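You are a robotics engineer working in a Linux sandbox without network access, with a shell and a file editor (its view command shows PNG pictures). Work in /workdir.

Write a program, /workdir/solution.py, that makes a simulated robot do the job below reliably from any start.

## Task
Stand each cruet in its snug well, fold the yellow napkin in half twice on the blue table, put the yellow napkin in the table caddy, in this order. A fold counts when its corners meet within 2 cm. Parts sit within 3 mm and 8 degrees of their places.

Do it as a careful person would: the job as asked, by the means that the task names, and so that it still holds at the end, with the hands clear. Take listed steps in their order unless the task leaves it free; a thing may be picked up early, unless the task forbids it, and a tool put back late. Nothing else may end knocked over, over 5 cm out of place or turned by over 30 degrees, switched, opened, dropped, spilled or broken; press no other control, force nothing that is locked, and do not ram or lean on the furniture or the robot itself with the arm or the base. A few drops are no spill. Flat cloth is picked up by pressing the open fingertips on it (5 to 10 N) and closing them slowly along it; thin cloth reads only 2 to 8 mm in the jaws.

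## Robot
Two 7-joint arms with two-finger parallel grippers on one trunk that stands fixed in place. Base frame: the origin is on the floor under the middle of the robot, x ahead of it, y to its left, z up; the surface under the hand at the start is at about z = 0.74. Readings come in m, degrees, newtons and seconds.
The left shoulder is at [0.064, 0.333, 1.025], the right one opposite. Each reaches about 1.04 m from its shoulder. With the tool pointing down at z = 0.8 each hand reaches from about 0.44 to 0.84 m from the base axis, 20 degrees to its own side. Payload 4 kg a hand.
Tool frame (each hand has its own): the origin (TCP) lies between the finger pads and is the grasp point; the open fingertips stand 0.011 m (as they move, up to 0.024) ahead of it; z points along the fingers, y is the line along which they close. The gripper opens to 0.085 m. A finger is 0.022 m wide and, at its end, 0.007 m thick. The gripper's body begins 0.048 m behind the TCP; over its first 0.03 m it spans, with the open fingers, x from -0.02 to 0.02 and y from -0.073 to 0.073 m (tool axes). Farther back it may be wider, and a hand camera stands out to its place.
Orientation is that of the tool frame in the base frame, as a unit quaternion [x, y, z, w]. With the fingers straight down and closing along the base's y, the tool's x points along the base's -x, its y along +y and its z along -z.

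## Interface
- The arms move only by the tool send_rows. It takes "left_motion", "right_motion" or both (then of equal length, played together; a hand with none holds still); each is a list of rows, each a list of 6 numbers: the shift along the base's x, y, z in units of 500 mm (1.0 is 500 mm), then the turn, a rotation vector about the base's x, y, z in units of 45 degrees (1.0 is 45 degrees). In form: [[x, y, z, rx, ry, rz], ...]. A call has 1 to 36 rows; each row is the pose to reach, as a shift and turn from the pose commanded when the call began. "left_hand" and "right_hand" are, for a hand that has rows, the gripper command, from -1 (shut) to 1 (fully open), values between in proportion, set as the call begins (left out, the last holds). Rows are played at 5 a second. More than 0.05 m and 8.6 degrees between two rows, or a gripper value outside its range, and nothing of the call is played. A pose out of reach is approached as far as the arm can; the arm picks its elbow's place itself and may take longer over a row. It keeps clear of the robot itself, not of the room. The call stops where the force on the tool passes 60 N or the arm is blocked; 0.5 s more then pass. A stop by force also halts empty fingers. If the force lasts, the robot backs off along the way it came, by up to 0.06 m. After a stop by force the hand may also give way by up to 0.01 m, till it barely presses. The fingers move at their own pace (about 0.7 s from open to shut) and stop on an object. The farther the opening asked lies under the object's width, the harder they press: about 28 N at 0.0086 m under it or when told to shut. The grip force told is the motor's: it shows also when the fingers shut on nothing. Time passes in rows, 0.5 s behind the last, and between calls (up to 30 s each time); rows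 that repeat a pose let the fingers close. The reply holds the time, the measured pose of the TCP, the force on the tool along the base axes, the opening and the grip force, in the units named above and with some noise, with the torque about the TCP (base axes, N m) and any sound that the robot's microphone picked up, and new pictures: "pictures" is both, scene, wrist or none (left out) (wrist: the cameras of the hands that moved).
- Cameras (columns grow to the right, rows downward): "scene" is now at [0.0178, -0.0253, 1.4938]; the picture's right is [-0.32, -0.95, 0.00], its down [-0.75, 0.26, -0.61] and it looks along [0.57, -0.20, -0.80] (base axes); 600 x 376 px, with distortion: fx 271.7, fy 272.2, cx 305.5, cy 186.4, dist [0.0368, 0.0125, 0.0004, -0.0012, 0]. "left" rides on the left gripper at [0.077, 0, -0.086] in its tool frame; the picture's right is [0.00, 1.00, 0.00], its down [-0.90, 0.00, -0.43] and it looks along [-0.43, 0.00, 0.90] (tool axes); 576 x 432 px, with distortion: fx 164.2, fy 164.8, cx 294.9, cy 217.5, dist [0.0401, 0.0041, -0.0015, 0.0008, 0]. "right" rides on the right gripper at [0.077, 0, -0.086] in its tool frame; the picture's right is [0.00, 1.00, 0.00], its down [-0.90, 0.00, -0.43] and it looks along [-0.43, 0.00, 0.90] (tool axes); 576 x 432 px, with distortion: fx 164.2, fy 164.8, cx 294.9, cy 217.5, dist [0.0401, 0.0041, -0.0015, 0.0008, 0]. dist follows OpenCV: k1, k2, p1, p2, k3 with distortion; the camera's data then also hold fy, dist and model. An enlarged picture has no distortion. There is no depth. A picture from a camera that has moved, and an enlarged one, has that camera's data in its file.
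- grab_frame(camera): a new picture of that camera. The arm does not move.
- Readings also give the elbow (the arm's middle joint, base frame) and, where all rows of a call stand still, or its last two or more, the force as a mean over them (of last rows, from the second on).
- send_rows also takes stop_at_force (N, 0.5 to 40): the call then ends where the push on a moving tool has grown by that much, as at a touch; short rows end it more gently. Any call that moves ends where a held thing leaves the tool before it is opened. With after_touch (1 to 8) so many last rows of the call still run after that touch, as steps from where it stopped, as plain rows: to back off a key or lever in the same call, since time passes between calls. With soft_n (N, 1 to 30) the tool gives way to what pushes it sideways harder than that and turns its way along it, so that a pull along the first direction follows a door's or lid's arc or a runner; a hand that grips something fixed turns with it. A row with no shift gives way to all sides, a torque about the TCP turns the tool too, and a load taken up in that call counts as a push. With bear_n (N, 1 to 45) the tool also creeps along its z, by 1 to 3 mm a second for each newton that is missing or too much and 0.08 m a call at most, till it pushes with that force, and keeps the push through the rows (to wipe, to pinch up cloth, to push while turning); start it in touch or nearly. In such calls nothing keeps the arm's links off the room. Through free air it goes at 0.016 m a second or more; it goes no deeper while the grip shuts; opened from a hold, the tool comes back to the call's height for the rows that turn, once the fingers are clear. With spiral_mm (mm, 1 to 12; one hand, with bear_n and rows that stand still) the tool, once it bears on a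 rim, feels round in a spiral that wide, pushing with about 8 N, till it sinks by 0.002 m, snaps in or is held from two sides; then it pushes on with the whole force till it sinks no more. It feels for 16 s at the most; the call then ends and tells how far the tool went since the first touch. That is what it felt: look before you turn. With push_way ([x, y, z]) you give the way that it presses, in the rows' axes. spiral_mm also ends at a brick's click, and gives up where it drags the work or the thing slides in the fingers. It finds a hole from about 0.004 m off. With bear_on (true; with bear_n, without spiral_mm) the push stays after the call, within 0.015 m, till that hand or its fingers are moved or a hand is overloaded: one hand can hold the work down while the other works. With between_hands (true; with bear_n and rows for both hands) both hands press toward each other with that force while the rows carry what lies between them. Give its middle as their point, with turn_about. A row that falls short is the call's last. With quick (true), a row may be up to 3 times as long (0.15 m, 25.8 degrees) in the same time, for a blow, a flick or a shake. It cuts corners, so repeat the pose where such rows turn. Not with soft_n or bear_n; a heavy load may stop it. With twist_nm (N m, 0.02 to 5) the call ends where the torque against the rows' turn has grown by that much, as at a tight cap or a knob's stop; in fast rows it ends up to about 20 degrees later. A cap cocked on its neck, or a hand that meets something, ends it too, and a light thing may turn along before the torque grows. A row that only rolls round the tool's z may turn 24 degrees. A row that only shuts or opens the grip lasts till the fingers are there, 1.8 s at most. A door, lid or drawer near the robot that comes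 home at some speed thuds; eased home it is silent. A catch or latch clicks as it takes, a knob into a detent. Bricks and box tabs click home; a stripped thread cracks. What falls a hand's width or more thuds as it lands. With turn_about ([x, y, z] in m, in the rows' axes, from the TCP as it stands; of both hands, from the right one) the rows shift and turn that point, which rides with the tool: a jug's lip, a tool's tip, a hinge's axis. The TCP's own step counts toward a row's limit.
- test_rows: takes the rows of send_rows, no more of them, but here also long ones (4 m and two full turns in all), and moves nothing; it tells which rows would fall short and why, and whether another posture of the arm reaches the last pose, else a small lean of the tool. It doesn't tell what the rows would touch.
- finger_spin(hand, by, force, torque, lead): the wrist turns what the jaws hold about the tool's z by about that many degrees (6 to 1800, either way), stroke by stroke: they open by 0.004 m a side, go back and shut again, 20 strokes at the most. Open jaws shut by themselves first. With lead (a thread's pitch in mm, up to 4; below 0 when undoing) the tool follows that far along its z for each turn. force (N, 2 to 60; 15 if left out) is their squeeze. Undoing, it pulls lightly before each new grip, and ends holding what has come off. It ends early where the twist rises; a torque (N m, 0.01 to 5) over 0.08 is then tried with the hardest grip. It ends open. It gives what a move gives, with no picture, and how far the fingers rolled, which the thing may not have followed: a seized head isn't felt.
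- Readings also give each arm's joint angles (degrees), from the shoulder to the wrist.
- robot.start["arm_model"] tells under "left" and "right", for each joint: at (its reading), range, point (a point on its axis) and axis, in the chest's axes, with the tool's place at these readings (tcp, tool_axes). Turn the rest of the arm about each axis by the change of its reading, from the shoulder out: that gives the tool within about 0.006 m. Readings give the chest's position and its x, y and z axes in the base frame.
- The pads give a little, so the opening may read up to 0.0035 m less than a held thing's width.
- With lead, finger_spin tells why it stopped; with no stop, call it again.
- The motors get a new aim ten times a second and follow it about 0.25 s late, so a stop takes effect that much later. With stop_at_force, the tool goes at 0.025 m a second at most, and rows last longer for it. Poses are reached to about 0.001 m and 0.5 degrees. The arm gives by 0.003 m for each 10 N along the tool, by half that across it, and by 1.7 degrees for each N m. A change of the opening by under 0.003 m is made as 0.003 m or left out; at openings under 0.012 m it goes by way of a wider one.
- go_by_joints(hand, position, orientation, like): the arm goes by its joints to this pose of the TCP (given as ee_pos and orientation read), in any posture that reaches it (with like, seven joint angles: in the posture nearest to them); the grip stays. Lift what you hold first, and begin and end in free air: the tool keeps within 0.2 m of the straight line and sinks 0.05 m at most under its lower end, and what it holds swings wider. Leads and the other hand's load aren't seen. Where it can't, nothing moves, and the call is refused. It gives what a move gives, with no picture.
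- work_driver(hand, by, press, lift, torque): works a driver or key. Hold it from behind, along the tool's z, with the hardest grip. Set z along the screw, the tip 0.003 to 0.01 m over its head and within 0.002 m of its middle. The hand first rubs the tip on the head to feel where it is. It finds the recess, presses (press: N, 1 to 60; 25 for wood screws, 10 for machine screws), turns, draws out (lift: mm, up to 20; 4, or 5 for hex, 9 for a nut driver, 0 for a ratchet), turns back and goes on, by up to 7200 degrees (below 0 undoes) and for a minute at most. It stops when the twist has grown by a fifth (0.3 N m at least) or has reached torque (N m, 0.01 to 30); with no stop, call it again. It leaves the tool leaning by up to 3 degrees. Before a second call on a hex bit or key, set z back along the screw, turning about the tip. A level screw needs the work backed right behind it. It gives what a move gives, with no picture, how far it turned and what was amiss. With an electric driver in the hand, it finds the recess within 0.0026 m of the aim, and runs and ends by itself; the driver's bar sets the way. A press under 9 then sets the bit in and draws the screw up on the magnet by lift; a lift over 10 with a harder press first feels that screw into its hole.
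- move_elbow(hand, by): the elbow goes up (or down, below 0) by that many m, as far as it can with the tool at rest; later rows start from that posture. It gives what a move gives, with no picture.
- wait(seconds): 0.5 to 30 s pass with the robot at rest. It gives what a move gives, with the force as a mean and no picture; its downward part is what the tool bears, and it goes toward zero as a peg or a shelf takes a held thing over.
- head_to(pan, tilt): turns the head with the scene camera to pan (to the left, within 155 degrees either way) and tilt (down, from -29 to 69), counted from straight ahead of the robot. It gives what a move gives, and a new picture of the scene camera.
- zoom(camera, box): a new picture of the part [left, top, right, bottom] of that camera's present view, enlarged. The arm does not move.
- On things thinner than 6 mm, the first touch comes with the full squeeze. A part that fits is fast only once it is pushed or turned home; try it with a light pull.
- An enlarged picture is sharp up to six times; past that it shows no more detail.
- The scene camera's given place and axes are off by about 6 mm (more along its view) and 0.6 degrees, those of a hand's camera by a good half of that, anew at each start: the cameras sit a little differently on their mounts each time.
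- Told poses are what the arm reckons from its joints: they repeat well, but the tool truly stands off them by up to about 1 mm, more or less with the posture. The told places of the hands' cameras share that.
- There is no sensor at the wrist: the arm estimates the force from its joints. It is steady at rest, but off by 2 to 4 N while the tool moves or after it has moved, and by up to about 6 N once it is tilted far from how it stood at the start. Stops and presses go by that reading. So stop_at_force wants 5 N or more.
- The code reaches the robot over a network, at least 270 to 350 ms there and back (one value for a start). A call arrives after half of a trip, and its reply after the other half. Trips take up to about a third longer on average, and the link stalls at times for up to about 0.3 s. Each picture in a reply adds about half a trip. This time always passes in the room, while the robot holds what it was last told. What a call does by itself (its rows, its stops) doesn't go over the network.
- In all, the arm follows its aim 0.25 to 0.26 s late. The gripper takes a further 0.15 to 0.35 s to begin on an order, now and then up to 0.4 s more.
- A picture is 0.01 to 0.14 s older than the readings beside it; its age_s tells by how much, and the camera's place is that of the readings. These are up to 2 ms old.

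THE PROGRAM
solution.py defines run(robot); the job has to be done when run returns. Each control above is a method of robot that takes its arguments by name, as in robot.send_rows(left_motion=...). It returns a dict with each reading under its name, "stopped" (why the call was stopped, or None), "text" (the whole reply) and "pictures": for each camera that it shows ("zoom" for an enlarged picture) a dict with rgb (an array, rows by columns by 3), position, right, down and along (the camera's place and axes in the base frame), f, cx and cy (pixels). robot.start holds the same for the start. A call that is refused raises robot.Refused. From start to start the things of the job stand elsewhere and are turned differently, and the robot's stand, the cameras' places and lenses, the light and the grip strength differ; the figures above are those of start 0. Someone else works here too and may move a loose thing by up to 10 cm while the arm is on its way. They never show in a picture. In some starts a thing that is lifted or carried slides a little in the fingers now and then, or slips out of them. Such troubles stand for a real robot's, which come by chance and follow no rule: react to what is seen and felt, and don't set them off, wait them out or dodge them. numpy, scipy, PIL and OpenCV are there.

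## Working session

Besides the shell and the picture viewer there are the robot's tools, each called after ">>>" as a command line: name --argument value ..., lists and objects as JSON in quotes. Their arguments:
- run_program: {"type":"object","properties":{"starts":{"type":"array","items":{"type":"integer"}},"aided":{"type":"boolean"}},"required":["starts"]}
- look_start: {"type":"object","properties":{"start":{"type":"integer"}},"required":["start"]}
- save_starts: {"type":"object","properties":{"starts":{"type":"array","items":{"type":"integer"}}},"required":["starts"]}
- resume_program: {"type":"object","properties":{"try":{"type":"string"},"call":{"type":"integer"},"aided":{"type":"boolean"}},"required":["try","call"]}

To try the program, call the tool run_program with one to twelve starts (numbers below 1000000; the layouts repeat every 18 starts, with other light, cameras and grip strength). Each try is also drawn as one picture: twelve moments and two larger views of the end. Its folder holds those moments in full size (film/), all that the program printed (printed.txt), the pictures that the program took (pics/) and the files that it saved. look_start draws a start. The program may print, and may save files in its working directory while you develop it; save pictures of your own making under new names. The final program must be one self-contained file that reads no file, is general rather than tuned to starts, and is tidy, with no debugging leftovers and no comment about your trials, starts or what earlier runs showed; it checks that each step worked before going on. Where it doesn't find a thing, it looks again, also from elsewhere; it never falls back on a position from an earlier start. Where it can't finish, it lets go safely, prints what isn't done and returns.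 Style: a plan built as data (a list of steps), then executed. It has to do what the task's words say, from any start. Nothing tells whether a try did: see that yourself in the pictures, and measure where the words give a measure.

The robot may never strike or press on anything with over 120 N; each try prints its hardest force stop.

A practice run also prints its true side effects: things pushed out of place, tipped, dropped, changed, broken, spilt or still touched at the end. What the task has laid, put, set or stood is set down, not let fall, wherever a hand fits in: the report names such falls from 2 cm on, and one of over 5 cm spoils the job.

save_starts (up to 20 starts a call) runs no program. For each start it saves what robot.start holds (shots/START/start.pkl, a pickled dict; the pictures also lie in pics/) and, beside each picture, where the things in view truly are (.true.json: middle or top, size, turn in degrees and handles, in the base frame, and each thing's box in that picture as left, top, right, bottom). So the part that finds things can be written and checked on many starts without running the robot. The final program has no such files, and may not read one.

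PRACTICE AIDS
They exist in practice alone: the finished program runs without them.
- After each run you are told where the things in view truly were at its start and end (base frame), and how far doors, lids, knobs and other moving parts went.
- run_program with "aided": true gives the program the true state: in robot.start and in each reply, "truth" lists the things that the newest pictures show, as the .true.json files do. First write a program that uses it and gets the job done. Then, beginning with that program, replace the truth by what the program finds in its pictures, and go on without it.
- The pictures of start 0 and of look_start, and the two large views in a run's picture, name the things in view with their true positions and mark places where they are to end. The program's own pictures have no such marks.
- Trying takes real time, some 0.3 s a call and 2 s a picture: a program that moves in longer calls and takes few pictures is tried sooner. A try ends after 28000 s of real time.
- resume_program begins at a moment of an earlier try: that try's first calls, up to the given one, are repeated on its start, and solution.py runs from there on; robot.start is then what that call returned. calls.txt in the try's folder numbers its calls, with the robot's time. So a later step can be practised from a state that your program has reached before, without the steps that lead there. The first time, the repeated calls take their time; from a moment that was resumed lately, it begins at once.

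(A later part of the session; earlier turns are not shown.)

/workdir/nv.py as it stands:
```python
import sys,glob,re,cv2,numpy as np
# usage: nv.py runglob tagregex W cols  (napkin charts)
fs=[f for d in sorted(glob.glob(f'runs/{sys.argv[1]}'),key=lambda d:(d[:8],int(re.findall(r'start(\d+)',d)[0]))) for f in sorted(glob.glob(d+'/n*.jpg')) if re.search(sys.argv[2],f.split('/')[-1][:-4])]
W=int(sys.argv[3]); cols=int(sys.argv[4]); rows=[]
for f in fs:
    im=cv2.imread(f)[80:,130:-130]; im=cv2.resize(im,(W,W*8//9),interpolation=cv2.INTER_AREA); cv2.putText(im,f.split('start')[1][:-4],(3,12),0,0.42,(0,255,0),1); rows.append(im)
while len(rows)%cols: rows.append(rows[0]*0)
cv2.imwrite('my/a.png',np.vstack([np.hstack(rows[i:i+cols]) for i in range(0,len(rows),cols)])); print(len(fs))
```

>>> run_program --starts '[0,1,2,3,4,5,6,8,10,11,15,17]' --aided true

```text
start 0: the program ran to its end; ended at 453 s after 149 calls; force stops 0; side effects: none; picture: runs/028_start0/film.png
truly, at the start (base frame, m): table caddy middle [0.61, 0.027, 0.753], turned -91.0 degrees; oil cruet middle [0.687, -0.572, 0.798], turned 10.0 degrees; vinegar cruet middle [0.732, -0.641, 0.793], turned -144.0 degrees; mustard cruet middle [0.613, -0.571, 0.776], turned 31.0 degrees; salt cruet middle [0.618, -0.639, 0.782], turned -41.0 degrees; pepper cruet middle [0.552, -0.595, 0.779], turned -15.0 degrees; herb cruet middle [0.484, -0.691, 0.77], turned -21.0 degrees; yellow napkin middle [0.66, -0.336, 0.749], its own corners [[0.79, -0.19, 0.741], [0.648, -0.19, 0.741], [0.512, -0.48, 0.741], [0.683, -0.476, 0.741]], 48% lying open; blue table top [0.813, -0.26, 0.74], turned -90.0 degrees; table caddy top [0.577, 0.028, 0.747], turned -91.0 degrees; cork tray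 middle [0.628, -0.61, 0.747], turned -90.0 degrees
truly, at the end (base frame, m): table caddy middle [0.61, 0.027, 0.753], turned -91.0 degrees; oil cruet middle [0.687, -0.572, 0.798], turned 10.0 degrees; vinegar cruet middle [0.732, -0.641, 0.793], turned -144.0 degrees; mustard cruet middle [0.613, -0.571, 0.776], turned 31.0 degrees; salt cruet middle [0.618, -0.639, 0.782], turned -41.0 degrees; pepper cruet middle [0.552, -0.595, 0.779], turned -15.0 degrees; herb cruet middle [0.484, -0.691, 0.77], turned -21.0 degrees; yellow napkin middle [0.565, -0.32, 0.743], its own corners [[0.472, -0.244, 0.741], [0.485, -0.248, 0.741], [0.477, -0.248, 0.747], [0.485, -0.245, 0.743]], 27% lying open; blue table top [0.813, -0.26, 0.74], turned -90.0 degrees; table caddy top [0.577, 0.028, 0.747], turned -91.0 degrees; cork tray middle [0.628, -0.61, 0.747], turned -90.0 degrees
lean -1.1 lane -324
fold1 [18, -5, 1] [4, -13, 5] [354, 171]
turned [-6, -19, 1] [-12, -4, 6]
fold2 14 [[-13, 1, -2], [0, -3, -2], [-8, -3, 4], [0, 0, 0]] [179, 174]

start 1: the program ran to its end; ended at 352 s after 123 calls; force stops 0; side effects: none; picture: runs/028_start1/film.png
truly, at the start (base frame, m): table caddy middle [0.687, 0.049, 0.753], turned 0.0 degrees; oil cruet middle [0.696, -0.572, 0.798], turned -94.0 degrees; vinegar cruet middle [0.69, -0.652, 0.793], turned -94.0 degrees; mustard cruet middle [0.616, -0.566, 0.776], turned -94.0 degrees; salt cruet middle [0.643, -0.622, 0.782], turned -2.0 degrees; pepper cruet middle [0.538, -0.601, 0.779], turned -118.0 degrees; herb cruet middle [0.567, -0.671, 0.776], turned 74.0 degrees; yellow napkin middle [0.655, -0.335, 0.749], its own corners [[0.786, -0.189, 0.741], [0.643, -0.189, 0.741], [0.507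, -0.478, 0.741], [0.68, -0.474, 0.741]], 47% lying open; blue table top [0.813, -0.26, 0.74], turned -90.0 degrees; table caddy top [0.687, 0.015, 0.747], turned 0.0 degrees; cork tray middle [0.613, -0.606, 0.747], turned -94.0 degrees
truly, at the end (base frame, m): table caddy middle [0.687, 0.049, 0.753], turned 0.0 degrees; oil cruet middle [0.696, -0.572, 0.798], turned -94.0 degrees; vinegar cruet middle [0.69, -0.652, 0.793], turned -94.0 degrees; mustard cruet middle [0.616, -0.566, 0.776], turned -94.0 degrees; salt cruet middle [0.643, -0.622, 0.782], turned -2.0 degrees; pepper cruet middle [0.538, -0.601, 0.779], turned -118.0 degrees; herb cruet middle [0.567, -0.671, 0.776], turned 74.0 degrees; yellow napkin middle [0.561, -0.292, 0.743], its own corners [[0.466, -0.219, 0.741], [0.478, -0.22, 0.741], [0.473, -0.22, 0.744], [0.477, -0.219, 0.743]], 27% lying open; blue table top [0.813, -0.26, 0.74], turned -90.0 degrees; table caddy top [0.687, 0.015, 0.747], turned 0.0 degrees; cork tray middle [0.613, -0.606, 0.747], turned -94.0 degrees
lean -2.7 lane -309
fold1 [11, -6, 1] [4, -7, 1] [353, 173]
turned [-6, -11, 1] [-6, -4, 0]
fold2 12 [[-11, 0, -2], [1, -1, -2], [-4, -1, 1], [0, 0, 0]] [180, 175]

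start 2: the program ran to its end; ended at 459 s after 155 calls; force stops 0; side effects: none; picture: runs/028_start2/film.png
truly, at the start (base frame, m): table caddy middle [0.612, -0.044, 0.753], turned -88.0 degrees; oil cruet middle [0.665, -0.692, 0.798], turned -123.0 degrees; vinegar cruet middle [0.677, -0.759, 0.793], turned -2.0 degrees; mustard cruet middle [0.578, -0.67, 0.776], turned -90.0 degrees; salt cruet middle [0.429, -0.674, 0.776], turned -113.0 degrees; pepper cruet middle [0.487, -0.761, 0.779], turned -2.0 degrees; herb cruet middle [0.598, -0.734, 0.776], turned -51.0 degrees; yellow napkin middle [0.559, -0.448, 0.749], its own corners [[0.651, -0.274, 0.741], [0.508, -0.31, 0.741], [0.45, -0.62, 0.741], [0.617, -0.576, 0.741]], 47% lying open; blue table top [0.763, -0.36, 0.74], turned -90.0 degrees; table caddy top [0.579, -0.046, 0.747], turned -88.0 degrees; cork tray middle [0.578, -0.71, 0.747], turned -90.0 degrees
truly, at the end (base frame, m): table caddy middle [0.612, -0.044, 0.753], turned -88.0 degrees; oil cruet middle [0.665, -0.692, 0.798], turned -123.0 degrees; vinegar cruet middle [0.677, -0.759, 0.793], turned -2.0 degrees; mustard cruet middle [0.578, -0.67, 0.776], turned -90.0 degrees; salt cruet middle [0.429, -0.674, 0.776], turned -113.0 degrees; pepper cruet middle [0.487, -0.761, 0.779], turned -2.0 degrees; herb cruet middle [0.598, -0.734, 0.776], turned -51.0 degrees; yellow napkin middle [0.517, -0.408, 0.743], its own corners [[0.425, -0.332, 0.741], [0.434, -0.335, 0.741], [0.431, -0.342, 0.745], [0.433, -0.333, 0.746]], 27% lying open; blue table top [0.763, -0.36, 0.74], turned -90.0 degrees; table caddy top [0.579, -0.046, 0.747], turned -88.0 degrees; cork tray middle [0.578, -0.71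, 0.747], turned -90.0 degrees
lean -3.9 lane -398
fold1 [10, -5, 1] [11, -6, 1] [349, 173]
turned [-5, -10, 1] [-5, -11, 1]
fold2 12 [[-8, 1, -5], [1, -2, -5], [-2, -9, -1], [0, 0, 0]] [180, 174]

start 3: the program ran to its end; ended at 393 s after 130 calls; force stops 0; side effects: none; picture: runs/028_start3/film.png
truly, at the start (base frame, m): table caddy middle [0.658, -0.036, 0.753], turned 12.0 degrees; oil cruet middle [0.679, -0.676, 0.798], turned -97.0 degrees; vinegar cruet middle [0.659, -0.766, 0.793], turned -76.0 degrees; mustard cruet middle [0.6, -0.666, 0.776], turned -97.0 degrees; salt cruet middle [0.505, -0.65, 0.782], turned -77.0 degrees; pepper cruet middle [0.628, -0.609, 0.773], turned 49.0 degrees; herb cruet middle [0.511, -0.736, 0.776], turned -97.0 degrees; yellow napkin middle [0.602, -0.414, 0.749], its own corners [[0.707, -0.247, 0.741], [0.564, -0.273, 0.741], [0.477, -0.578, 0.741], [0.649, -0.547, 0.741]], 47% lying open; blue table top [0.763, -0.36, 0.74], turned -90.0 degrees; table caddy top [0.665, -0.068, 0.747], turned 12.0 degrees; cork tray middle [0.595, -0.706, 0.747], turned -97.0 degrees
truly, at the end (base frame, m): table caddy middle [0.658, -0.036, 0.753], turned 12.0 degrees; oil cruet middle [0.679, -0.676, 0.798], turned -97.0 degrees; vinegar cruet middle [0.659, -0.766, 0.793], turned -76.0 degrees; mustard cruet middle [0.6, -0.666, 0.776], turned -97.0 degrees; salt cruet middle [0.505, -0.65, 0.782], turned -77.0 degrees; pepper cruet middle [0.628, -0.609, 0.773], turned 49.0 degrees; herb cruet middle [0.511, -0.736, 0.776], turned -97.0 degrees; yellow napkin middle [0.515, -0.404, 0.743], its own corners [[0.42, -0.332, 0.741], [0.434, -0.334, 0.741], [0.425, -0.332, 0.746], [0.431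, -0.331, 0.742]], 27% lying open; blue table top [0.763, -0.36, 0.74], turned -90.0 degrees; table caddy top [0.665, -0.068, 0.747], turned 12.0 degrees; cork tray middle [0.595, -0.706, 0.747], turned -97.0 degrees
lean -2.2 lane -409
fold1 [16, -6, 1] [3, -10, 5] [355, 173]
turned [-7, -16, 1] [-10, -2, 6]
fold2 14 [[-11, -1, -1], [3, -3, -1], [-6, -1, 4], [0, 0, 0]] [179, 176]

start 4: the program ran to its end; ended at 395 s after 139 calls; force stops 0; side effects: none; picture: runs/028_start4/film.png
truly, at the start (base frame, m): table caddy middle [0.666, 0.079, 0.753], turned -94.0 degrees; oil cruet middle [0.708, -0.57, 0.798], turned -90.0 degrees; vinegar cruet middle [0.616, -0.654, 0.793], turned -71.0 degrees; mustard cruet middle [0.601, -0.578, 0.776], turned 17.0 degrees; salt cruet middle [0.775, -0.702, 0.776], turned -100.0 degrees; pepper cruet middle [0.7, -0.647, 0.779], turned -110.0 degrees; herb cruet middle [0.506, -0.512, 0.77], turned 63.0 degrees; yellow napkin middle [0.591, -0.334, 0.749], its own corners [[0.703, -0.172, 0.741], [0.56, -0.191, 0.741], [0.459, -0.492, 0.741], [0.631, -0.468, 0.741]], 47% lying open; blue table top [0.813, -0.26, 0.74], turned -90.0 degrees; table caddy top [0.633, 0.081, 0.747], turned -94.0 degrees; cork tray middle [0.628, -0.61, 0.747], turned -90.0 degrees
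truly, at the end (base frame, m): table caddy middle [0.666, 0.079, 0.753], turned -94.0 degrees; oil cruet middle [0.708, -0.57, 0.798], turned -90.0 degrees; vinegar cruet middle [0.616, -0.654, 0.793], turned -71.0 degrees; mustard cruet middle [0.601, -0.578, 0.776], turned 17.0 degrees; salt cruet middle [0.775, -0.702, 0.776], turned -100.0 degrees; pepper cruet middle [0.7, -0.647, 0.779], turned -110.0 degrees; herb cruet middle [0.506, -0.512, 0.77], turned 63.0 degrees; yellow napkin middle [0.562, -0.267, 0.743], its own corners [[0.464, -0.198, 0.742], [0.476, -0.199, 0.741], [0.475, -0.2, 0.743], [0.478, -0.197, 0.743]], 27% lying open; blue table top [0.813, -0.26, 0.74], turned -90.0 degrees; table caddy top [0.633, 0.081, 0.747], turned -94.0 degrees; cork tray middle [0.628, -0.61, 0.747], turned -90.0 degrees
lean -2.9 lane -271
fold1 [11, -7, 1] [2, -4, 1] [352, 171]
turned [-6, -12, 1] [-4, -2, 0]
fold2 14 [[-14, -1, -1], [-2, -2, -2], [-3, -3, 0], [0, 0, 0]] [180, 175]

start 5: the program ran to its end; ended at 384 s after 130 calls; force stops 0; side effects: none; picture: runs/028_start5/film.png
truly, at the start (base frame, m): table caddy middle [0.631, -0.041, 0.753], turned -88.0 degrees; oil cruet middle [0.674, -0.697, 0.798], turned 51.0 degrees; vinegar cruet middle [0.662, -0.781, 0.793], turned 142.0 degrees; mustard cruet middle [0.603, -0.684, 0.776], turned -93.0 degrees; salt cruet middle [0.581, -0.783, 0.782], turned -155.0 degrees; pepper cruet middle [0.553, -0.702, 0.779], turned 148.0 degrees; herb cruet middle [0.485, -0.76, 0.776], turned -151.0 degrees; yellow napkin middle [0.559, -0.442, 0.749], its own corners [[0.68, -0.286, 0.741], [0.531, -0.298, 0.741], [0.422, -0.596, 0.741], [0.593, -0.578, 0.741]], 48% lying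 open; blue table top [0.763, -0.36, 0.74], turned -90.0 degrees; table caddy top [0.597, -0.042, 0.747], turned -88.0 degrees; cork tray middle [0.601, -0.724, 0.747], turned -93.0 degrees
truly, at the end (base frame, m): table caddy middle [0.631, -0.041, 0.753], turned -88.0 degrees; oil cruet middle [0.674, -0.697, 0.798], turned 51.0 degrees; vinegar cruet middle [0.662, -0.781, 0.793], turned 142.0 degrees; mustard cruet middle [0.603, -0.684, 0.776], turned -93.0 degrees; salt cruet middle [0.581, -0.783, 0.782], turned -155.0 degrees; pepper cruet middle [0.553, -0.702, 0.779], turned 148.0 degrees; herb cruet middle [0.485, -0.76, 0.776], turned -151.0 degrees; yellow napkin middle [0.513, -0.4, 0.743], its own corners [[0.417, -0.329, 0.741], [0.428, -0.332, 0.741], [0.422, -0.335, 0.745], [0.425, -0.331, 0.744]], 27% lying open; blue table top [0.763, -0.36, 0.74], turned -90.0 degrees; table caddy top [0.597, -0.042, 0.747], turned -88.0 degrees; cork tray middle [0.601, -0.724, 0.747], turned -93.0 degrees
lean -3.1 lane -398
fold1 [13, -8, 1] [7, -7, 0] [353, 172]
turned [-8, -14, 1] [-7, -7, 0]
fold2 11 [[-8, 2, -3], [3, -1, -3], [-3, -4, 1], [0, 0, 0]] [179, 173]

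start 6: the program ran to its end; ended at 405 s after 139 calls; force stops 0; side effects: none; picture: runs/028_start6/film.png
truly, at the start (base frame, m): table caddy middle [0.659, 0.04, 0.753], turned -177.0 degrees; oil cruet middle [0.708, -0.57, 0.798], turned -90.0 degrees; vinegar cruet middle [0.681, -0.665, 0.793], turned 90.0 degrees; mustard cruet middle [0.521, -0.594, 0.776], turned 151.0 degrees; salt cruet middle [0.64, -0.588, 0.782], turned 1.0 degrees; pepper cruet middle [0.576, -0.597, 0.779], turned -14.0 degrees; herb cruet middle [0.614, -0.671, 0.776], turned -133.0 degrees; yellow napkin middle [0.652, -0.314, 0.749], its own corners [[0.757, -0.147, 0.741], [0.614, -0.173, 0.741], [0.527, -0.478, 0.741], [0.699, -0.447, 0.741]], 47% lying open; blue table top [0.813, -0.26, 0.74], turned -90.0 degrees; table caddy top [0.657, 0.074, 0.747], turned -177.0 degrees
truly, at the end (base frame, m): table caddy middle [0.659, 0.04, 0.753], turned -177.0 degrees; oil cruet middle [0.708, -0.57, 0.798], turned -90.0 degrees; vinegar cruet middle [0.681, -0.665, 0.793], turned 90.0 degrees; mustard cruet middle [0.521, -0.594, 0.776], turned 151.0 degrees; salt cruet middle [0.64, -0.588, 0.782], turned 1.0 degrees; pepper cruet middle [0.576, -0.597, 0.779], turned -14.0 degrees; herb cruet middle [0.614, -0.671, 0.776], turned -133.0 degrees; yellow napkin middle [0.564, -0.308, 0.743], its own corners [[0.469, -0.236, 0.741], [0.482, -0.237, 0.741], [0.476, -0.234, 0.745], [0.48, -0.235, 0.742]], 27% lying open; blue table top [0.813, -0.26, 0.74], turned -90.0 degrees; table caddy top [0.657, 0.074, 0.747], turned -177.0 degrees; cork tray middle [0.628, -0.61, 0.747], turned -90.0 degrees
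lean -2.3 lane -317
fold1 [15, -5, 1] [0, -5, 2] [353, 171]
turned [-5, -16, 1] [-5, 0, 2]
fold2 13 [[-11, -1, -1], [2, -2, -1], [-4, 1, 3], [0, 0, 0]] [180, 176]

start 8: the program ran to its end; ended at 402 s after 134 calls; force stops 0; side effects: none; picture: runs/028_start8/film.png
truly, at the start (base frame, m): table caddy middle [0.663, 0.056, 0.753], turned -89.0 degrees; oil cruet middle [0.712, -0.573, 0.798], turned -18.0 degrees; vinegar cruet middle [0.655, -0.641, 0.793], turned -103.0 degrees; mustard cruet middle [0.616, -0.579, 0.776], turned 133.0 degrees; salt cruet middle [0.51, -0.562, 0.782], turned -61.0 degrees; pepper cruet middle [0.521, -0.606, 0.779], turned -160.0 degrees; herb cruet middle [0.562, -0.647, 0.776], turned -74.0 degrees; yellow napkin middle [0.64, -0.369, 0.753], its own corners [[0.714, -0.186, 0.741], [0.578, -0.238, 0.741], [0.584, -0.543, 0.747], [0.73, -0.485, 0.755]], 43% lying open; blue table top [0.813, -0.26, 0.74], turned -90.0 degrees; table caddy top [0.629, 0.055, 0.747], turned -89.0 degrees; cork tray middle [0.628, -0.587, 0.747], turned -74.0 degrees
truly, at the end (base frame, m): table caddy middle [0.663, 0.056, 0.753], turned -89.0 degrees; oil cruet middle [0.712, -0.573, 0.798], turned -18.0 degrees; vinegar cruet middle [0.655, -0.641, 0.793], turned -103.0 degrees; mustard cruet middle [0.616, -0.579, 0.776], turned 133.0 degrees; salt cruet middle [0.51, -0.562, 0.782], turned -61.0 degrees; pepper cruet middle [0.521, -0.606, 0.779], turned -160.0 degrees; herb cruet middle [0.562, -0.647, 0.776], turned -74.0 degrees; yellow napkin middle [0.589, -0.296, 0.74], its own corners [[0.764, -0.121, 0.741], [0.426, -0.13, 0.739], [0.427, -0.462, 0.727], [0.757, -0.453, 0.741]], 100%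 lying open; blue table top [0.813, -0.26, 0.74], turned -90.0 degrees; table caddy top [0.629, 0.055, 0.747], turned -89.0 degrees; cork tray middle [0.628, -0.587, 0.747], turned -74.0 degrees
FAILED the napkin's near side does not come to lie along the table's edge

start 10: the program ran to its end; ended at 335 s after 112 calls; force stops 0; side effects: none; picture: runs/028_start10/film.png
truly, at the start (base frame, m): table caddy middle [0.622, -0.005, 0.753], turned -94.0 degrees; oil cruet middle [0.727, -0.587, 0.798], turned 83.0 degrees; vinegar cruet middle [0.711, -0.664, 0.793], turned -89.0 degrees; mustard cruet middle [0.645, -0.617, 0.776], turned 98.0 degrees; salt cruet middle [0.644, -0.681, 0.782], turned -34.0 degrees; pepper cruet middle [0.55, -0.586, 0.779], turned -89.0 degrees; herb cruet middle [0.489, -0.598, 0.77], turned -150.0 degrees; yellow napkin middle [0.616, -0.415, 0.751], its own corners [[0.705, -0.239, 0.742], [0.566, -0.279, 0.741], [0.564, -0.583, 0.75], [0.684, -0.545, 0.748]], 44% lying open; blue table top [0.813, -0.31, 0.74], turned -90.0 degrees; table caddy top [0.588, -0.003, 0.747], turned -94.0 degrees; cork tray middle [0.631, -0.625, 0.747], turned -89.0 degrees
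truly, at the end (base frame, m): table caddy middle [0.622, -0.005, 0.753], turned -94.0 degrees; oil cruet middle [0.727, -0.587, 0.798], turned 83.0 degrees; vinegar cruet middle [0.711, -0.664, 0.793], turned -89.0 degrees; mustard cruet middle [0.645, -0.617, 0.776], turned 98.0 degrees; salt cruet middle [0.644, -0.681, 0.782], turned -34.0 degrees; pepper cruet middle [0.55, -0.586, 0.779], turned -89.0 degrees; herb cruet middle [0.489, -0.598, 0.77], turned -150.0 degrees; yellow napkin middle [0.564, -0.339, 0.744], its own corners [[0.468, -0.267, 0.741], [0.482, -0.27, 0.741], [0.476, -0.267, 0.751], [0.48, -0.274, 0.746]], 28% lying open; blue table top [0.813, -0.31, 0.74], turned -90.0 degrees; table caddy top [0.588, -0.003, 0.747], turned -94.0 degrees; cork tray middle [0.631, -0.625, 0.747], turned -89.0 degrees
lean -0.8 lane -350
fold1 [24, -5, 1] [3, -1, 5] [354, 175]
turned [-4, -24, 1] [-3, -2, 4]
fold2 15 [[-12, 7, -5], [2, 4, -5], [-4, 7, 5], [0, 0, 0]] [180, 175]

start 11: the program ran to its end; ended at 496 s after 166 calls; force stops 0; side effects: none; picture: runs/028_start11/film.png
truly, at the start (base frame, m): table caddy middle [0.618, -0.042, 0.753], turned -177.0 degrees; oil cruet middle [0.68, -0.695, 0.798], turned -93.0 degrees; vinegar cruet middle [0.658, -0.792, 0.793], turned -32.0 degrees; mustard cruet middle [0.575, -0.707, 0.776], turned 85.0 degrees; salt cruet middle [0.574, -0.759, 0.782], turned 64.0 degrees; pepper cruet middle [0.499, -0.668, 0.779], turned -146.0 degrees; herb cruet middle [0.481, -0.79, 0.776], turned 4.0 degrees; yellow napkin middle [0.602, -0.414, 0.749], its own corners [[0.707, -0.247, 0.741], [0.564, -0.273, 0.741], [0.477, -0.578, 0.741], [0.649, -0.547, 0.741]], 47% lying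 open; blue table top [0.763, -0.36, 0.74], turned -90.0 degrees; table caddy top [0.617, -0.009, 0.747], turned -177.0 degrees; cork tray middle [0.598, -0.73, 0.747], turned -93.0 degrees
truly, at the end (base frame, m): table caddy middle [0.618, -0.042, 0.753], turned -177.0 degrees; oil cruet middle [0.68, -0.695, 0.798], turned -93.0 degrees; vinegar cruet middle [0.658, -0.792, 0.793], turned -32.0 degrees; mustard cruet middle [0.575, -0.707, 0.776], turned 85.0 degrees; salt cruet middle [0.574, -0.759, 0.782], turned 64.0 degrees; pepper cruet middle [0.499, -0.668, 0.779], turned -146.0 degrees; herb cruet middle [0.481, -0.79, 0.776], turned 4.0 degrees; yellow napkin middle [0.522, -0.38, 0.743], its own corners [[0.418, -0.319, 0.742], [0.431, -0.322, 0.741], [0.43, -0.315, 0.751], [0.44, -0.313, 0.741]], 27% lying open; blue table top [0.763, -0.36, 0.74], turned -90.0 degrees; table caddy top [0.617, -0.009, 0.747], turned -177.0 degrees; cork tray middle [0.598, -0.73, 0.747], turned -93.0 degrees
lean -2.5 lane -405
fold1 [16, -3, 1] [1, -9, 6] [356, 173]
turned [-5, -17, 1] [-9, -1, 7]
fold2 23 [[-22, -6, 1], [-9, -9, 0], [-10, -2, 10], [0, 0, 0]] [180, 178]

start 15: the program ran to its end; ended at 390 s after 130 calls; force stops 0; side effects: none; picture: runs/028_start15/film.png
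truly, at the start (base frame, m): table caddy middle [0.616, 0.08, 0.753], turned 82.0 degrees; oil cruet middle [0.708, -0.57, 0.798], turned -90.0 degrees; vinegar cruet middle [0.723, -0.654, 0.793], turned -103.0 degrees; mustard cruet middle [0.628, -0.57, 0.776], turned -90.0 degrees; salt cruet middle [0.628, -0.65, 0.782], turned -90.0 degrees; pepper cruet middle [0.582, -0.668, 0.779], turned -164.0 degrees; herb cruet middle [0.729, -0.512, 0.77], turned -23.0 degrees; yellow napkin middle [0.652, -0.314, 0.749], its own corners [[0.757, -0.147, 0.741], [0.615, -0.173, 0.741], [0.527, -0.478, 0.741], [0.7, -0.447, 0.741]], 47% lying open; blue table top [0.813, -0.26, 0.74], turned -90.0 degrees; table caddy top [0.649, 0.075, 0.747], turned 82.0 degrees; cork tray middle [0.628, -0.61, 0.747], turned -90.0 degrees
truly, at the end (base frame, m): table caddy middle [0.616, 0.08, 0.753], turned 82.0 degrees; oil cruet middle [0.708, -0.57, 0.798], turned -90.0 degrees; vinegar cruet middle [0.723, -0.654, 0.793], turned -103.0 degrees; mustard cruet middle [0.628, -0.57, 0.776], turned -90.0 degrees; salt cruet middle [0.628, -0.65, 0.782], turned -90.0 degrees; pepper cruet middle [0.582, -0.668, 0.779], turned -164.0 degrees; herb cruet middle [0.729, -0.512, 0.77], turned -23.0 degrees; yellow napkin middle [0.557, -0.272, 0.744], its own corners [[0.461, -0.208, 0.742], [0.48, -0.202, 0.741], [0.463, -0.199, 0.746], [0.476, -0.198, 0.741]], 27% lying open; blue table top [0.813, -0.26, 0.74], turned -90.0 degrees; table caddy top [0.649, 0.075, 0.747], turned 82.0 degrees; cork tray middle [0.628, -0.61, 0.747], turned -90.0 degrees
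lean -2.9 lane -289
fold1 [13, -7, 1] [-1, -15, 3] [357, 174]
turned [-8, -14, 1] [-15, 1, 4]
fold2 20 [[-15, -10, 1], [4, -4, 0], [-13, -1, 5], [0, 0, 0]] [183, 182]

start 17: the program ran to its end; ended at 393 s after 130 calls; force stops 0; side effects: none; picture: runs/028_start17/film.png
truly, at the start (base frame, m): table caddy middle [0.618, -0.039, 0.753], turned -88.0 degrees; oil cruet middle [0.644, -0.659, 0.798], turned 138.0 degrees; vinegar cruet middle [0.633, -0.754, 0.793], turned -94.0 degrees; mustard cruet middle [0.559, -0.649, 0.776], turned 108.0 degrees; salt cruet middle [0.561, -0.745, 0.782], turned -131.0 degrees; pepper cruet middle [0.508, -0.721, 0.779], turned -143.0 degrees; herb cruet middle [0.453, -0.772, 0.776], turned -128.0 degrees; yellow napkin middle [0.604, -0.452, 0.749], its own corners [[0.685, -0.272, 0.742], [0.538, -0.323, 0.741], [0.554, -0.621, 0.741], [0.671, -0.573, 0.741]], 46% lying open; blue table top [0.763, -0.36, 0.74], turned -90.0 degrees; table caddy top [0.585, -0.04, 0.747], turned -88.0 degrees; cork tray middle [0.556, -0.709, 0.747], turned -94.0 degrees
truly, at the end (base frame, m): table caddy middle [0.618, -0.039, 0.753], turned -88.0 degrees; oil cruet middle [0.644, -0.659, 0.798], turned 138.0 degrees; vinegar cruet middle [0.633, -0.754, 0.793], turned -94.0 degrees; mustard cruet middle [0.559, -0.649, 0.776], turned 108.0 degrees; salt cruet middle [0.561, -0.745, 0.782], turned -131.0 degrees; pepper cruet middle [0.508, -0.721, 0.779], turned -143.0 degrees; herb cruet middle [0.453, -0.772, 0.776], turned -128.0 degrees; yellow napkin middle [0.519, -0.406, 0.743], its own corners [[0.424, -0.33, 0.741], [0.436, -0.335, 0.741], [0.427, -0.345, 0.745], [0.431, -0.338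, 0.745]], 27% lying open; blue table top [0.763, -0.36, 0.74], turned -90.0 degrees; table caddy top [0.585, -0.04, 0.747], turned -88.0 degrees; cork tray middle [0.556, -0.709, 0.747], turned -94.0 degrees
lean -1.6 lane -397
fold1 [18, -7, 1] [7, -7, -1] [353, 175]
turned [-7, -18, 1] [-6, -7, -1]
fold2 16 [[-7, 8, -4], [5, 3, -4], [-4, -7, 0], [0, 0, 0]] [178, 172]
```

```bash
cd /workdir; for s in 0 1 10 11 15; do echo == $s; grep -h "^R" runs/028_start$s/log.txt | grep -v "R hold" | grep -E "skew|lower|laid|hang" | cut -c3-170; done | head -60; echo; grep -h "^R" runs/028_start8/log.txt | cut -c1-150 | head -30; python nv.py '028_start*' 'f1done|f2done' 300 6
```

```text
== 0
skew [[-1, 3], [1, 8]]
hang [[-7, -141, 41], [-50, -161, 376], [-50, -491, 375], [-48, -461, 52]]
lower [[22, -144], [45, -487]] true [[17, -147, 1], [241, -161, 148], [242, -492, 149], [32, -471, 19]]
laid [[2, -146, 1], [26, -152, 23], [53, -482, 24], [45, -468, 5]]
skew [[-4, 6], [-16, 8]]
hang [[-31, -226, 34], [-22, -234, 46], [-49, -249, 379], [-42, -246, 369]]
lower [[33, -238], [46, -415]] true [[38, -241, 1], [50, -246, 1], [240, -249, 152], [251, -247, 146]]
laid [[31, -244, 1], [44, -248, 1], [38, -251, 26], [49, -248, 20]]
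== 1
skew [[6, -23], [5, -24]]
hang [[-15, -138, 39], [-51, -148, 374], [-52, -474, 379], [-43, -458, 57]]
lower [[23, -135], [35, -471]] true [[20, -135, 1], [241, -148, 148], [238, -474, 151], [29, -460, 17]]
laid [[12, -134, 1], [29, -142, 22], [38, -468, 26], [31, -463, 11]]
skew [[7, -22], [-12, -23]]
hang [[-39, -204, 39], [-31, -212, 49], [-51, -234, 380], [-47, -232, 374]]
lower [[33, -221], [45, -391]] true [[36, -221, 1], [48, -224, 1], [239, -234, 152], [246, -232, 149]]
laid [[27, -225, 1], [39, -227, 1], [35, -231, 25], [41, -229, 22]]
== 10
skew [[8, -5], [10, -10]]
hang [[11, -162, 41], [-49, -191, 371], [-43, -513, 366], [-19, -492, 27]]
lower [[13, -171], [16, -503]] true [[8, -171, 1], [244, -192, 146], [251, -515, 143], [14, -504, 1]]
laid [[-6, -169, 1], [21, -178, 20], [32, -501, 17], [25, -503, 1]]
skew [[11, -4], [-5, -8]]
hang [[-36, -237, 41], [-19, -253, 47], [-49, -271, 379], [-46, -279, 369]]
lower [[36, -262], [50, -435]] true [[40, -263, 1], [53, -267, 1], [241, -272, 151], [248, -280, 143]]
laid [[29, -267, 1], [43, -270, 1], [39, -270, 26], [47, -278, 18]]
== 11
skew [[-14, 0], [-11, -3]]
hang [[-5, -228, 37], [-49, -243, 373], [-49, -571, 374], [-34, -550, 52]]
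lower [[14, -232], [39, -570]] true [[15, -233, 1], [244, -243, 146], [243, -571, 148], [32, -558, 18]]
laid [[2, -233, 1], [24, -238, 21], [48, -565, 23], [44, -556, 3]]
skew [[-15, 0], [-26, -2]]
hang [[-32, -297, 38], [-24, -305, 47], [-50, -330, 378], [-41, -334, 361]]
lower [[38, -313], [62, -486]] true [[46, -314, 1], [57, -320, 1], [241, -329, 152], [257, -333, 140]]
laid [[30, -323, 1], [43, -326, 1], [44, -323, 26], [60, -325, 15]]
== 15
skew [[7, 4], [4, 2]]
hang [[-23, -111, 41], [-53, -127, 376], [-50, -456, 378], [-51, -431, 55]]
lower [[18, -113], [40, -448]] true [[15, -115, 1], [238, -130, 150], [240, -456, 150], [29, -437, 19]]
laid [[1, -113, 1], [22, -121, 23], [45, -448, 25], [41, -436, 6]]
skew [[-5, 9], [-15, 2]]
hang [[-38, -198, 31], [-10, -192, 50], [-48, -213, 379], [-39, -213, 365]]
lower [[22, -195], [33, -361]] true [[34, -201, 1], [52, -199, 1], [241, -213, 152], [256, -213, 143]]
laid [[19, -208, 1], [38, -202, 1], [26, -202, 27], [41, -201, 18]]

R lane Edge(x=np.float64(0.44040686270030993), y=np.float64(0.0029959828011668797), yaw=np.float64(-0.11836749901742205)) -0.4988352777709295 -0.09583
R spread -0.6 [[138, -239], [141, -555]] true [[274, -188, 1], [138, -241, 1], [145, -546, 7], [291, -487, 15]]
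R spread 0.8 [[66, -126], [8, -447]] true [[312, -163, 1], [66, -129, 1], [39, -445, 1], [297, -462, 1]]
R spread -3.7 [[17, -132], [11, -460]] true [[324, -155, 1], [18, -137, 1], [42, -453, 1], [300, -452, 1]]
R stretch [42, -157] [274, -418] [349, 393]
R spread -6.3 [[17, -133], [30, -477]] true [[354, -141, 1], [18, -139, 1], [48, -465, 1], [333, -473, 1]]
R stretch [54, -452] [330, -179] [388, 418]
R spread 0.3 [[29, -132], [22, -465]] true [[362, -118, 1], [31, -138, 1], [22, -464, 1], [340, -446, 1]]
R spread -1.9 [[-12, -129], [-9, -463]] true [[323, -120, 1], [-11, -135, 0], [-9, -464, -17], [308, -449, 1]]
R spread 0.5 [[2, -129], [-4, -465]] true [[330, -116, 1], [4, -134, 1], [-7, -465, -2], [314, -447, 1]]
R spread -1.9 [[-13, -129], [-3, -465]] true [[321, -117, 1], [-13, -134, 0], [-12, -467, -14], [312, -444, 1]]
R spread 1.1 [[0, -132], [-5, -468]] true [[326, -113, 1], [1, -137, 1], [-6, -468, -2], [319, -443, 1]]
R stretch [25, -157] [294, -406] [366, 393]
R spread -2.2 [[1, -132], [-7, -473]] true [[340, -137, 1], [3, -138, 1], [-7, -472, -2], [326, -468, 1]]
R spread -4.7 [[-13, -127], [-2, -465]] true [[325, -127, 1], [-13, -134, 0], [-12, -467, -14], [316, -460, 1]]
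R spread -1.6 [[-2, -133], [-4, -471]] true [[330, -127, 1], [-1, -138, 1], [-4, -471, 0], [325, -458, 1]]
22
```

View /workdir/my/a.png

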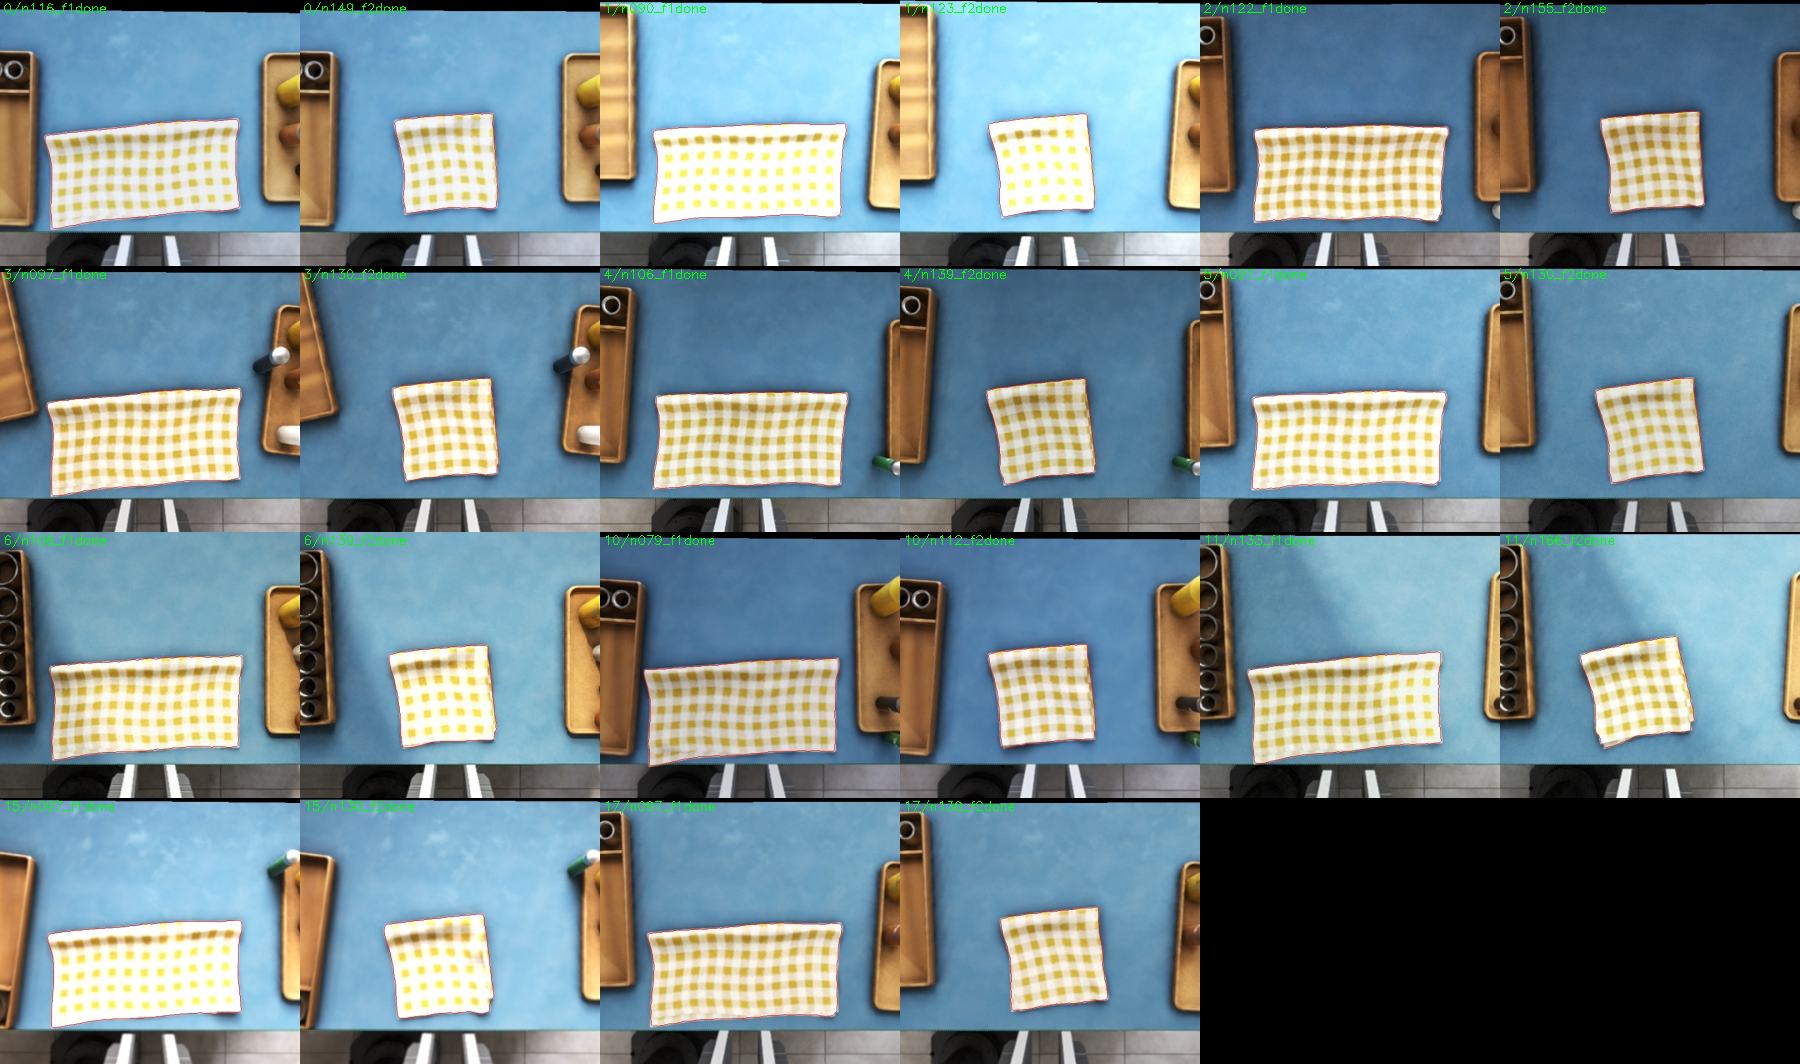

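```bash
cd /workdir; for s in 0 1 2 3 4 5 6 10 11 15 17; do echo -n "$s: "; grep -h "^R" runs/028_start$s/log.txt | grep -E "R spread|R stretch" | sed -E 's/R spread ([^ ]+) \[\[(-?[0-9]+), -?[0-9]+\], \[(-?[0-9]+).*/\1(\2,\3)/; s/R stretch .*\[([0-9]+), ([0-9]+)\]$/S\1>\2/' | tr '\n' ' '; grep -h "R hang" runs/028_start$s/log.txt | head -1 | python -c "
import sys;c=eval(sys.stdin.read()[7:]);print(' hang',c[0][1]-c[1][1],c[3][1]-c[2][1])"; done | head -20; python nv.py '028_start[8]*' 'spread|find' 260 7; cp my/a.png my/b.png; python nv.py '028_start1[07]' 'spread|find' 260 7; python -c "
import cv2,numpy as np;cv2.imwrite('my/a.png',np.vstack([cv2.imread('my/b.png'),cv2.imread('my/a.png')]))"
```

```text
0: -0.0(208,71) 11.7(82,-17) 2.7(16,2) S335>393 -6.2(22,34) S379>408 -2.9(22,39) -3.2(-15,-16) S400>417 -0.5(-4,-13) -1.8(2,6) -1.1(-12,-15)  hang 20 30
1: 0.1(202,68) 4.9(86,-3) -0.0(18,-4) S335>393 -6.1(23,27) S382>410 -2.0(24,30) -2.7(-15,-15)  hang 10 16
2: 0.1(117,60) 1.4(77,-13) 0.7(18,-12) -1.0(18,9) S329>393 -6.3(22,40) S318>393 5.0(92,55) 1.4(36,47) 2.0(15,18) S360>393 -4.5(18,41) -3.9(-16,-16)  hang 10 15
3: -0.7(174,89) 10.7(71,5) 4.2(16,11) S333>393 -6.1(23,46) -5.5(16,17) S387>413 -2.1(17,21) -2.2(-14,-16)  hang 16 24
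4: -0.1(117,20) 3.1(90,-12) 3.1(86,-12) -3.7(20,-10) S333>393 -7.0(20,31) S318>393 -5.1(19,33) S388>413 -2.3(16,38) -2.9(-16,-16)  hang 12 16
5: 2.3(140,33) 0.5(85,-14) -2.4(18,-9) S333>393 -5.8(23,24) S341>393 -5.2(15,26) S387>412 -2.6(13,30) -3.1(-14,-16)  hang 15 22
6: -0.4(173,87) 11.7(69,4) 4.7(17,13) S328>393 -5.7(25,49) -5.5(15,17) S385>412 -3.9(15,20) S396>416 -2.4(17,24) -2.3(-15,-15)  hang 18 25
10: 7.3(125,98) -1.3(74,13) -5.2(16,13) S350>393 -0.7(15,27) -0.8(-16,-14)  hang 29 21
11: -0.7(174,89) 10.8(74,-5) 3.3(16,10) S337>393 -5.6(17,39) S381>408 -2.8(15,42) -3.0(-17,-16) S402>418 -2.2(-13,-14) -4.0(0,13) -2.6(-16,-9) -3.3(-1,8) -2.5(-15,-16)  hang 15 21
15: -0.7(172,87) 9.7(78,-18) 2.7(17,9) S337>393 -6.3(23,43) S379>409 -2.9(22,48) -2.6(17,17) -2.9(-15,-14)  hang 16 25
17: 4.1(146,158) 6.1(70,-11) 0.6(17,11) S338>393 -6.6(24,49) -5.7(16,19) S384>411 -1.0(22,23) -1.6(-17,-16)  hang 18 25
12
10
```

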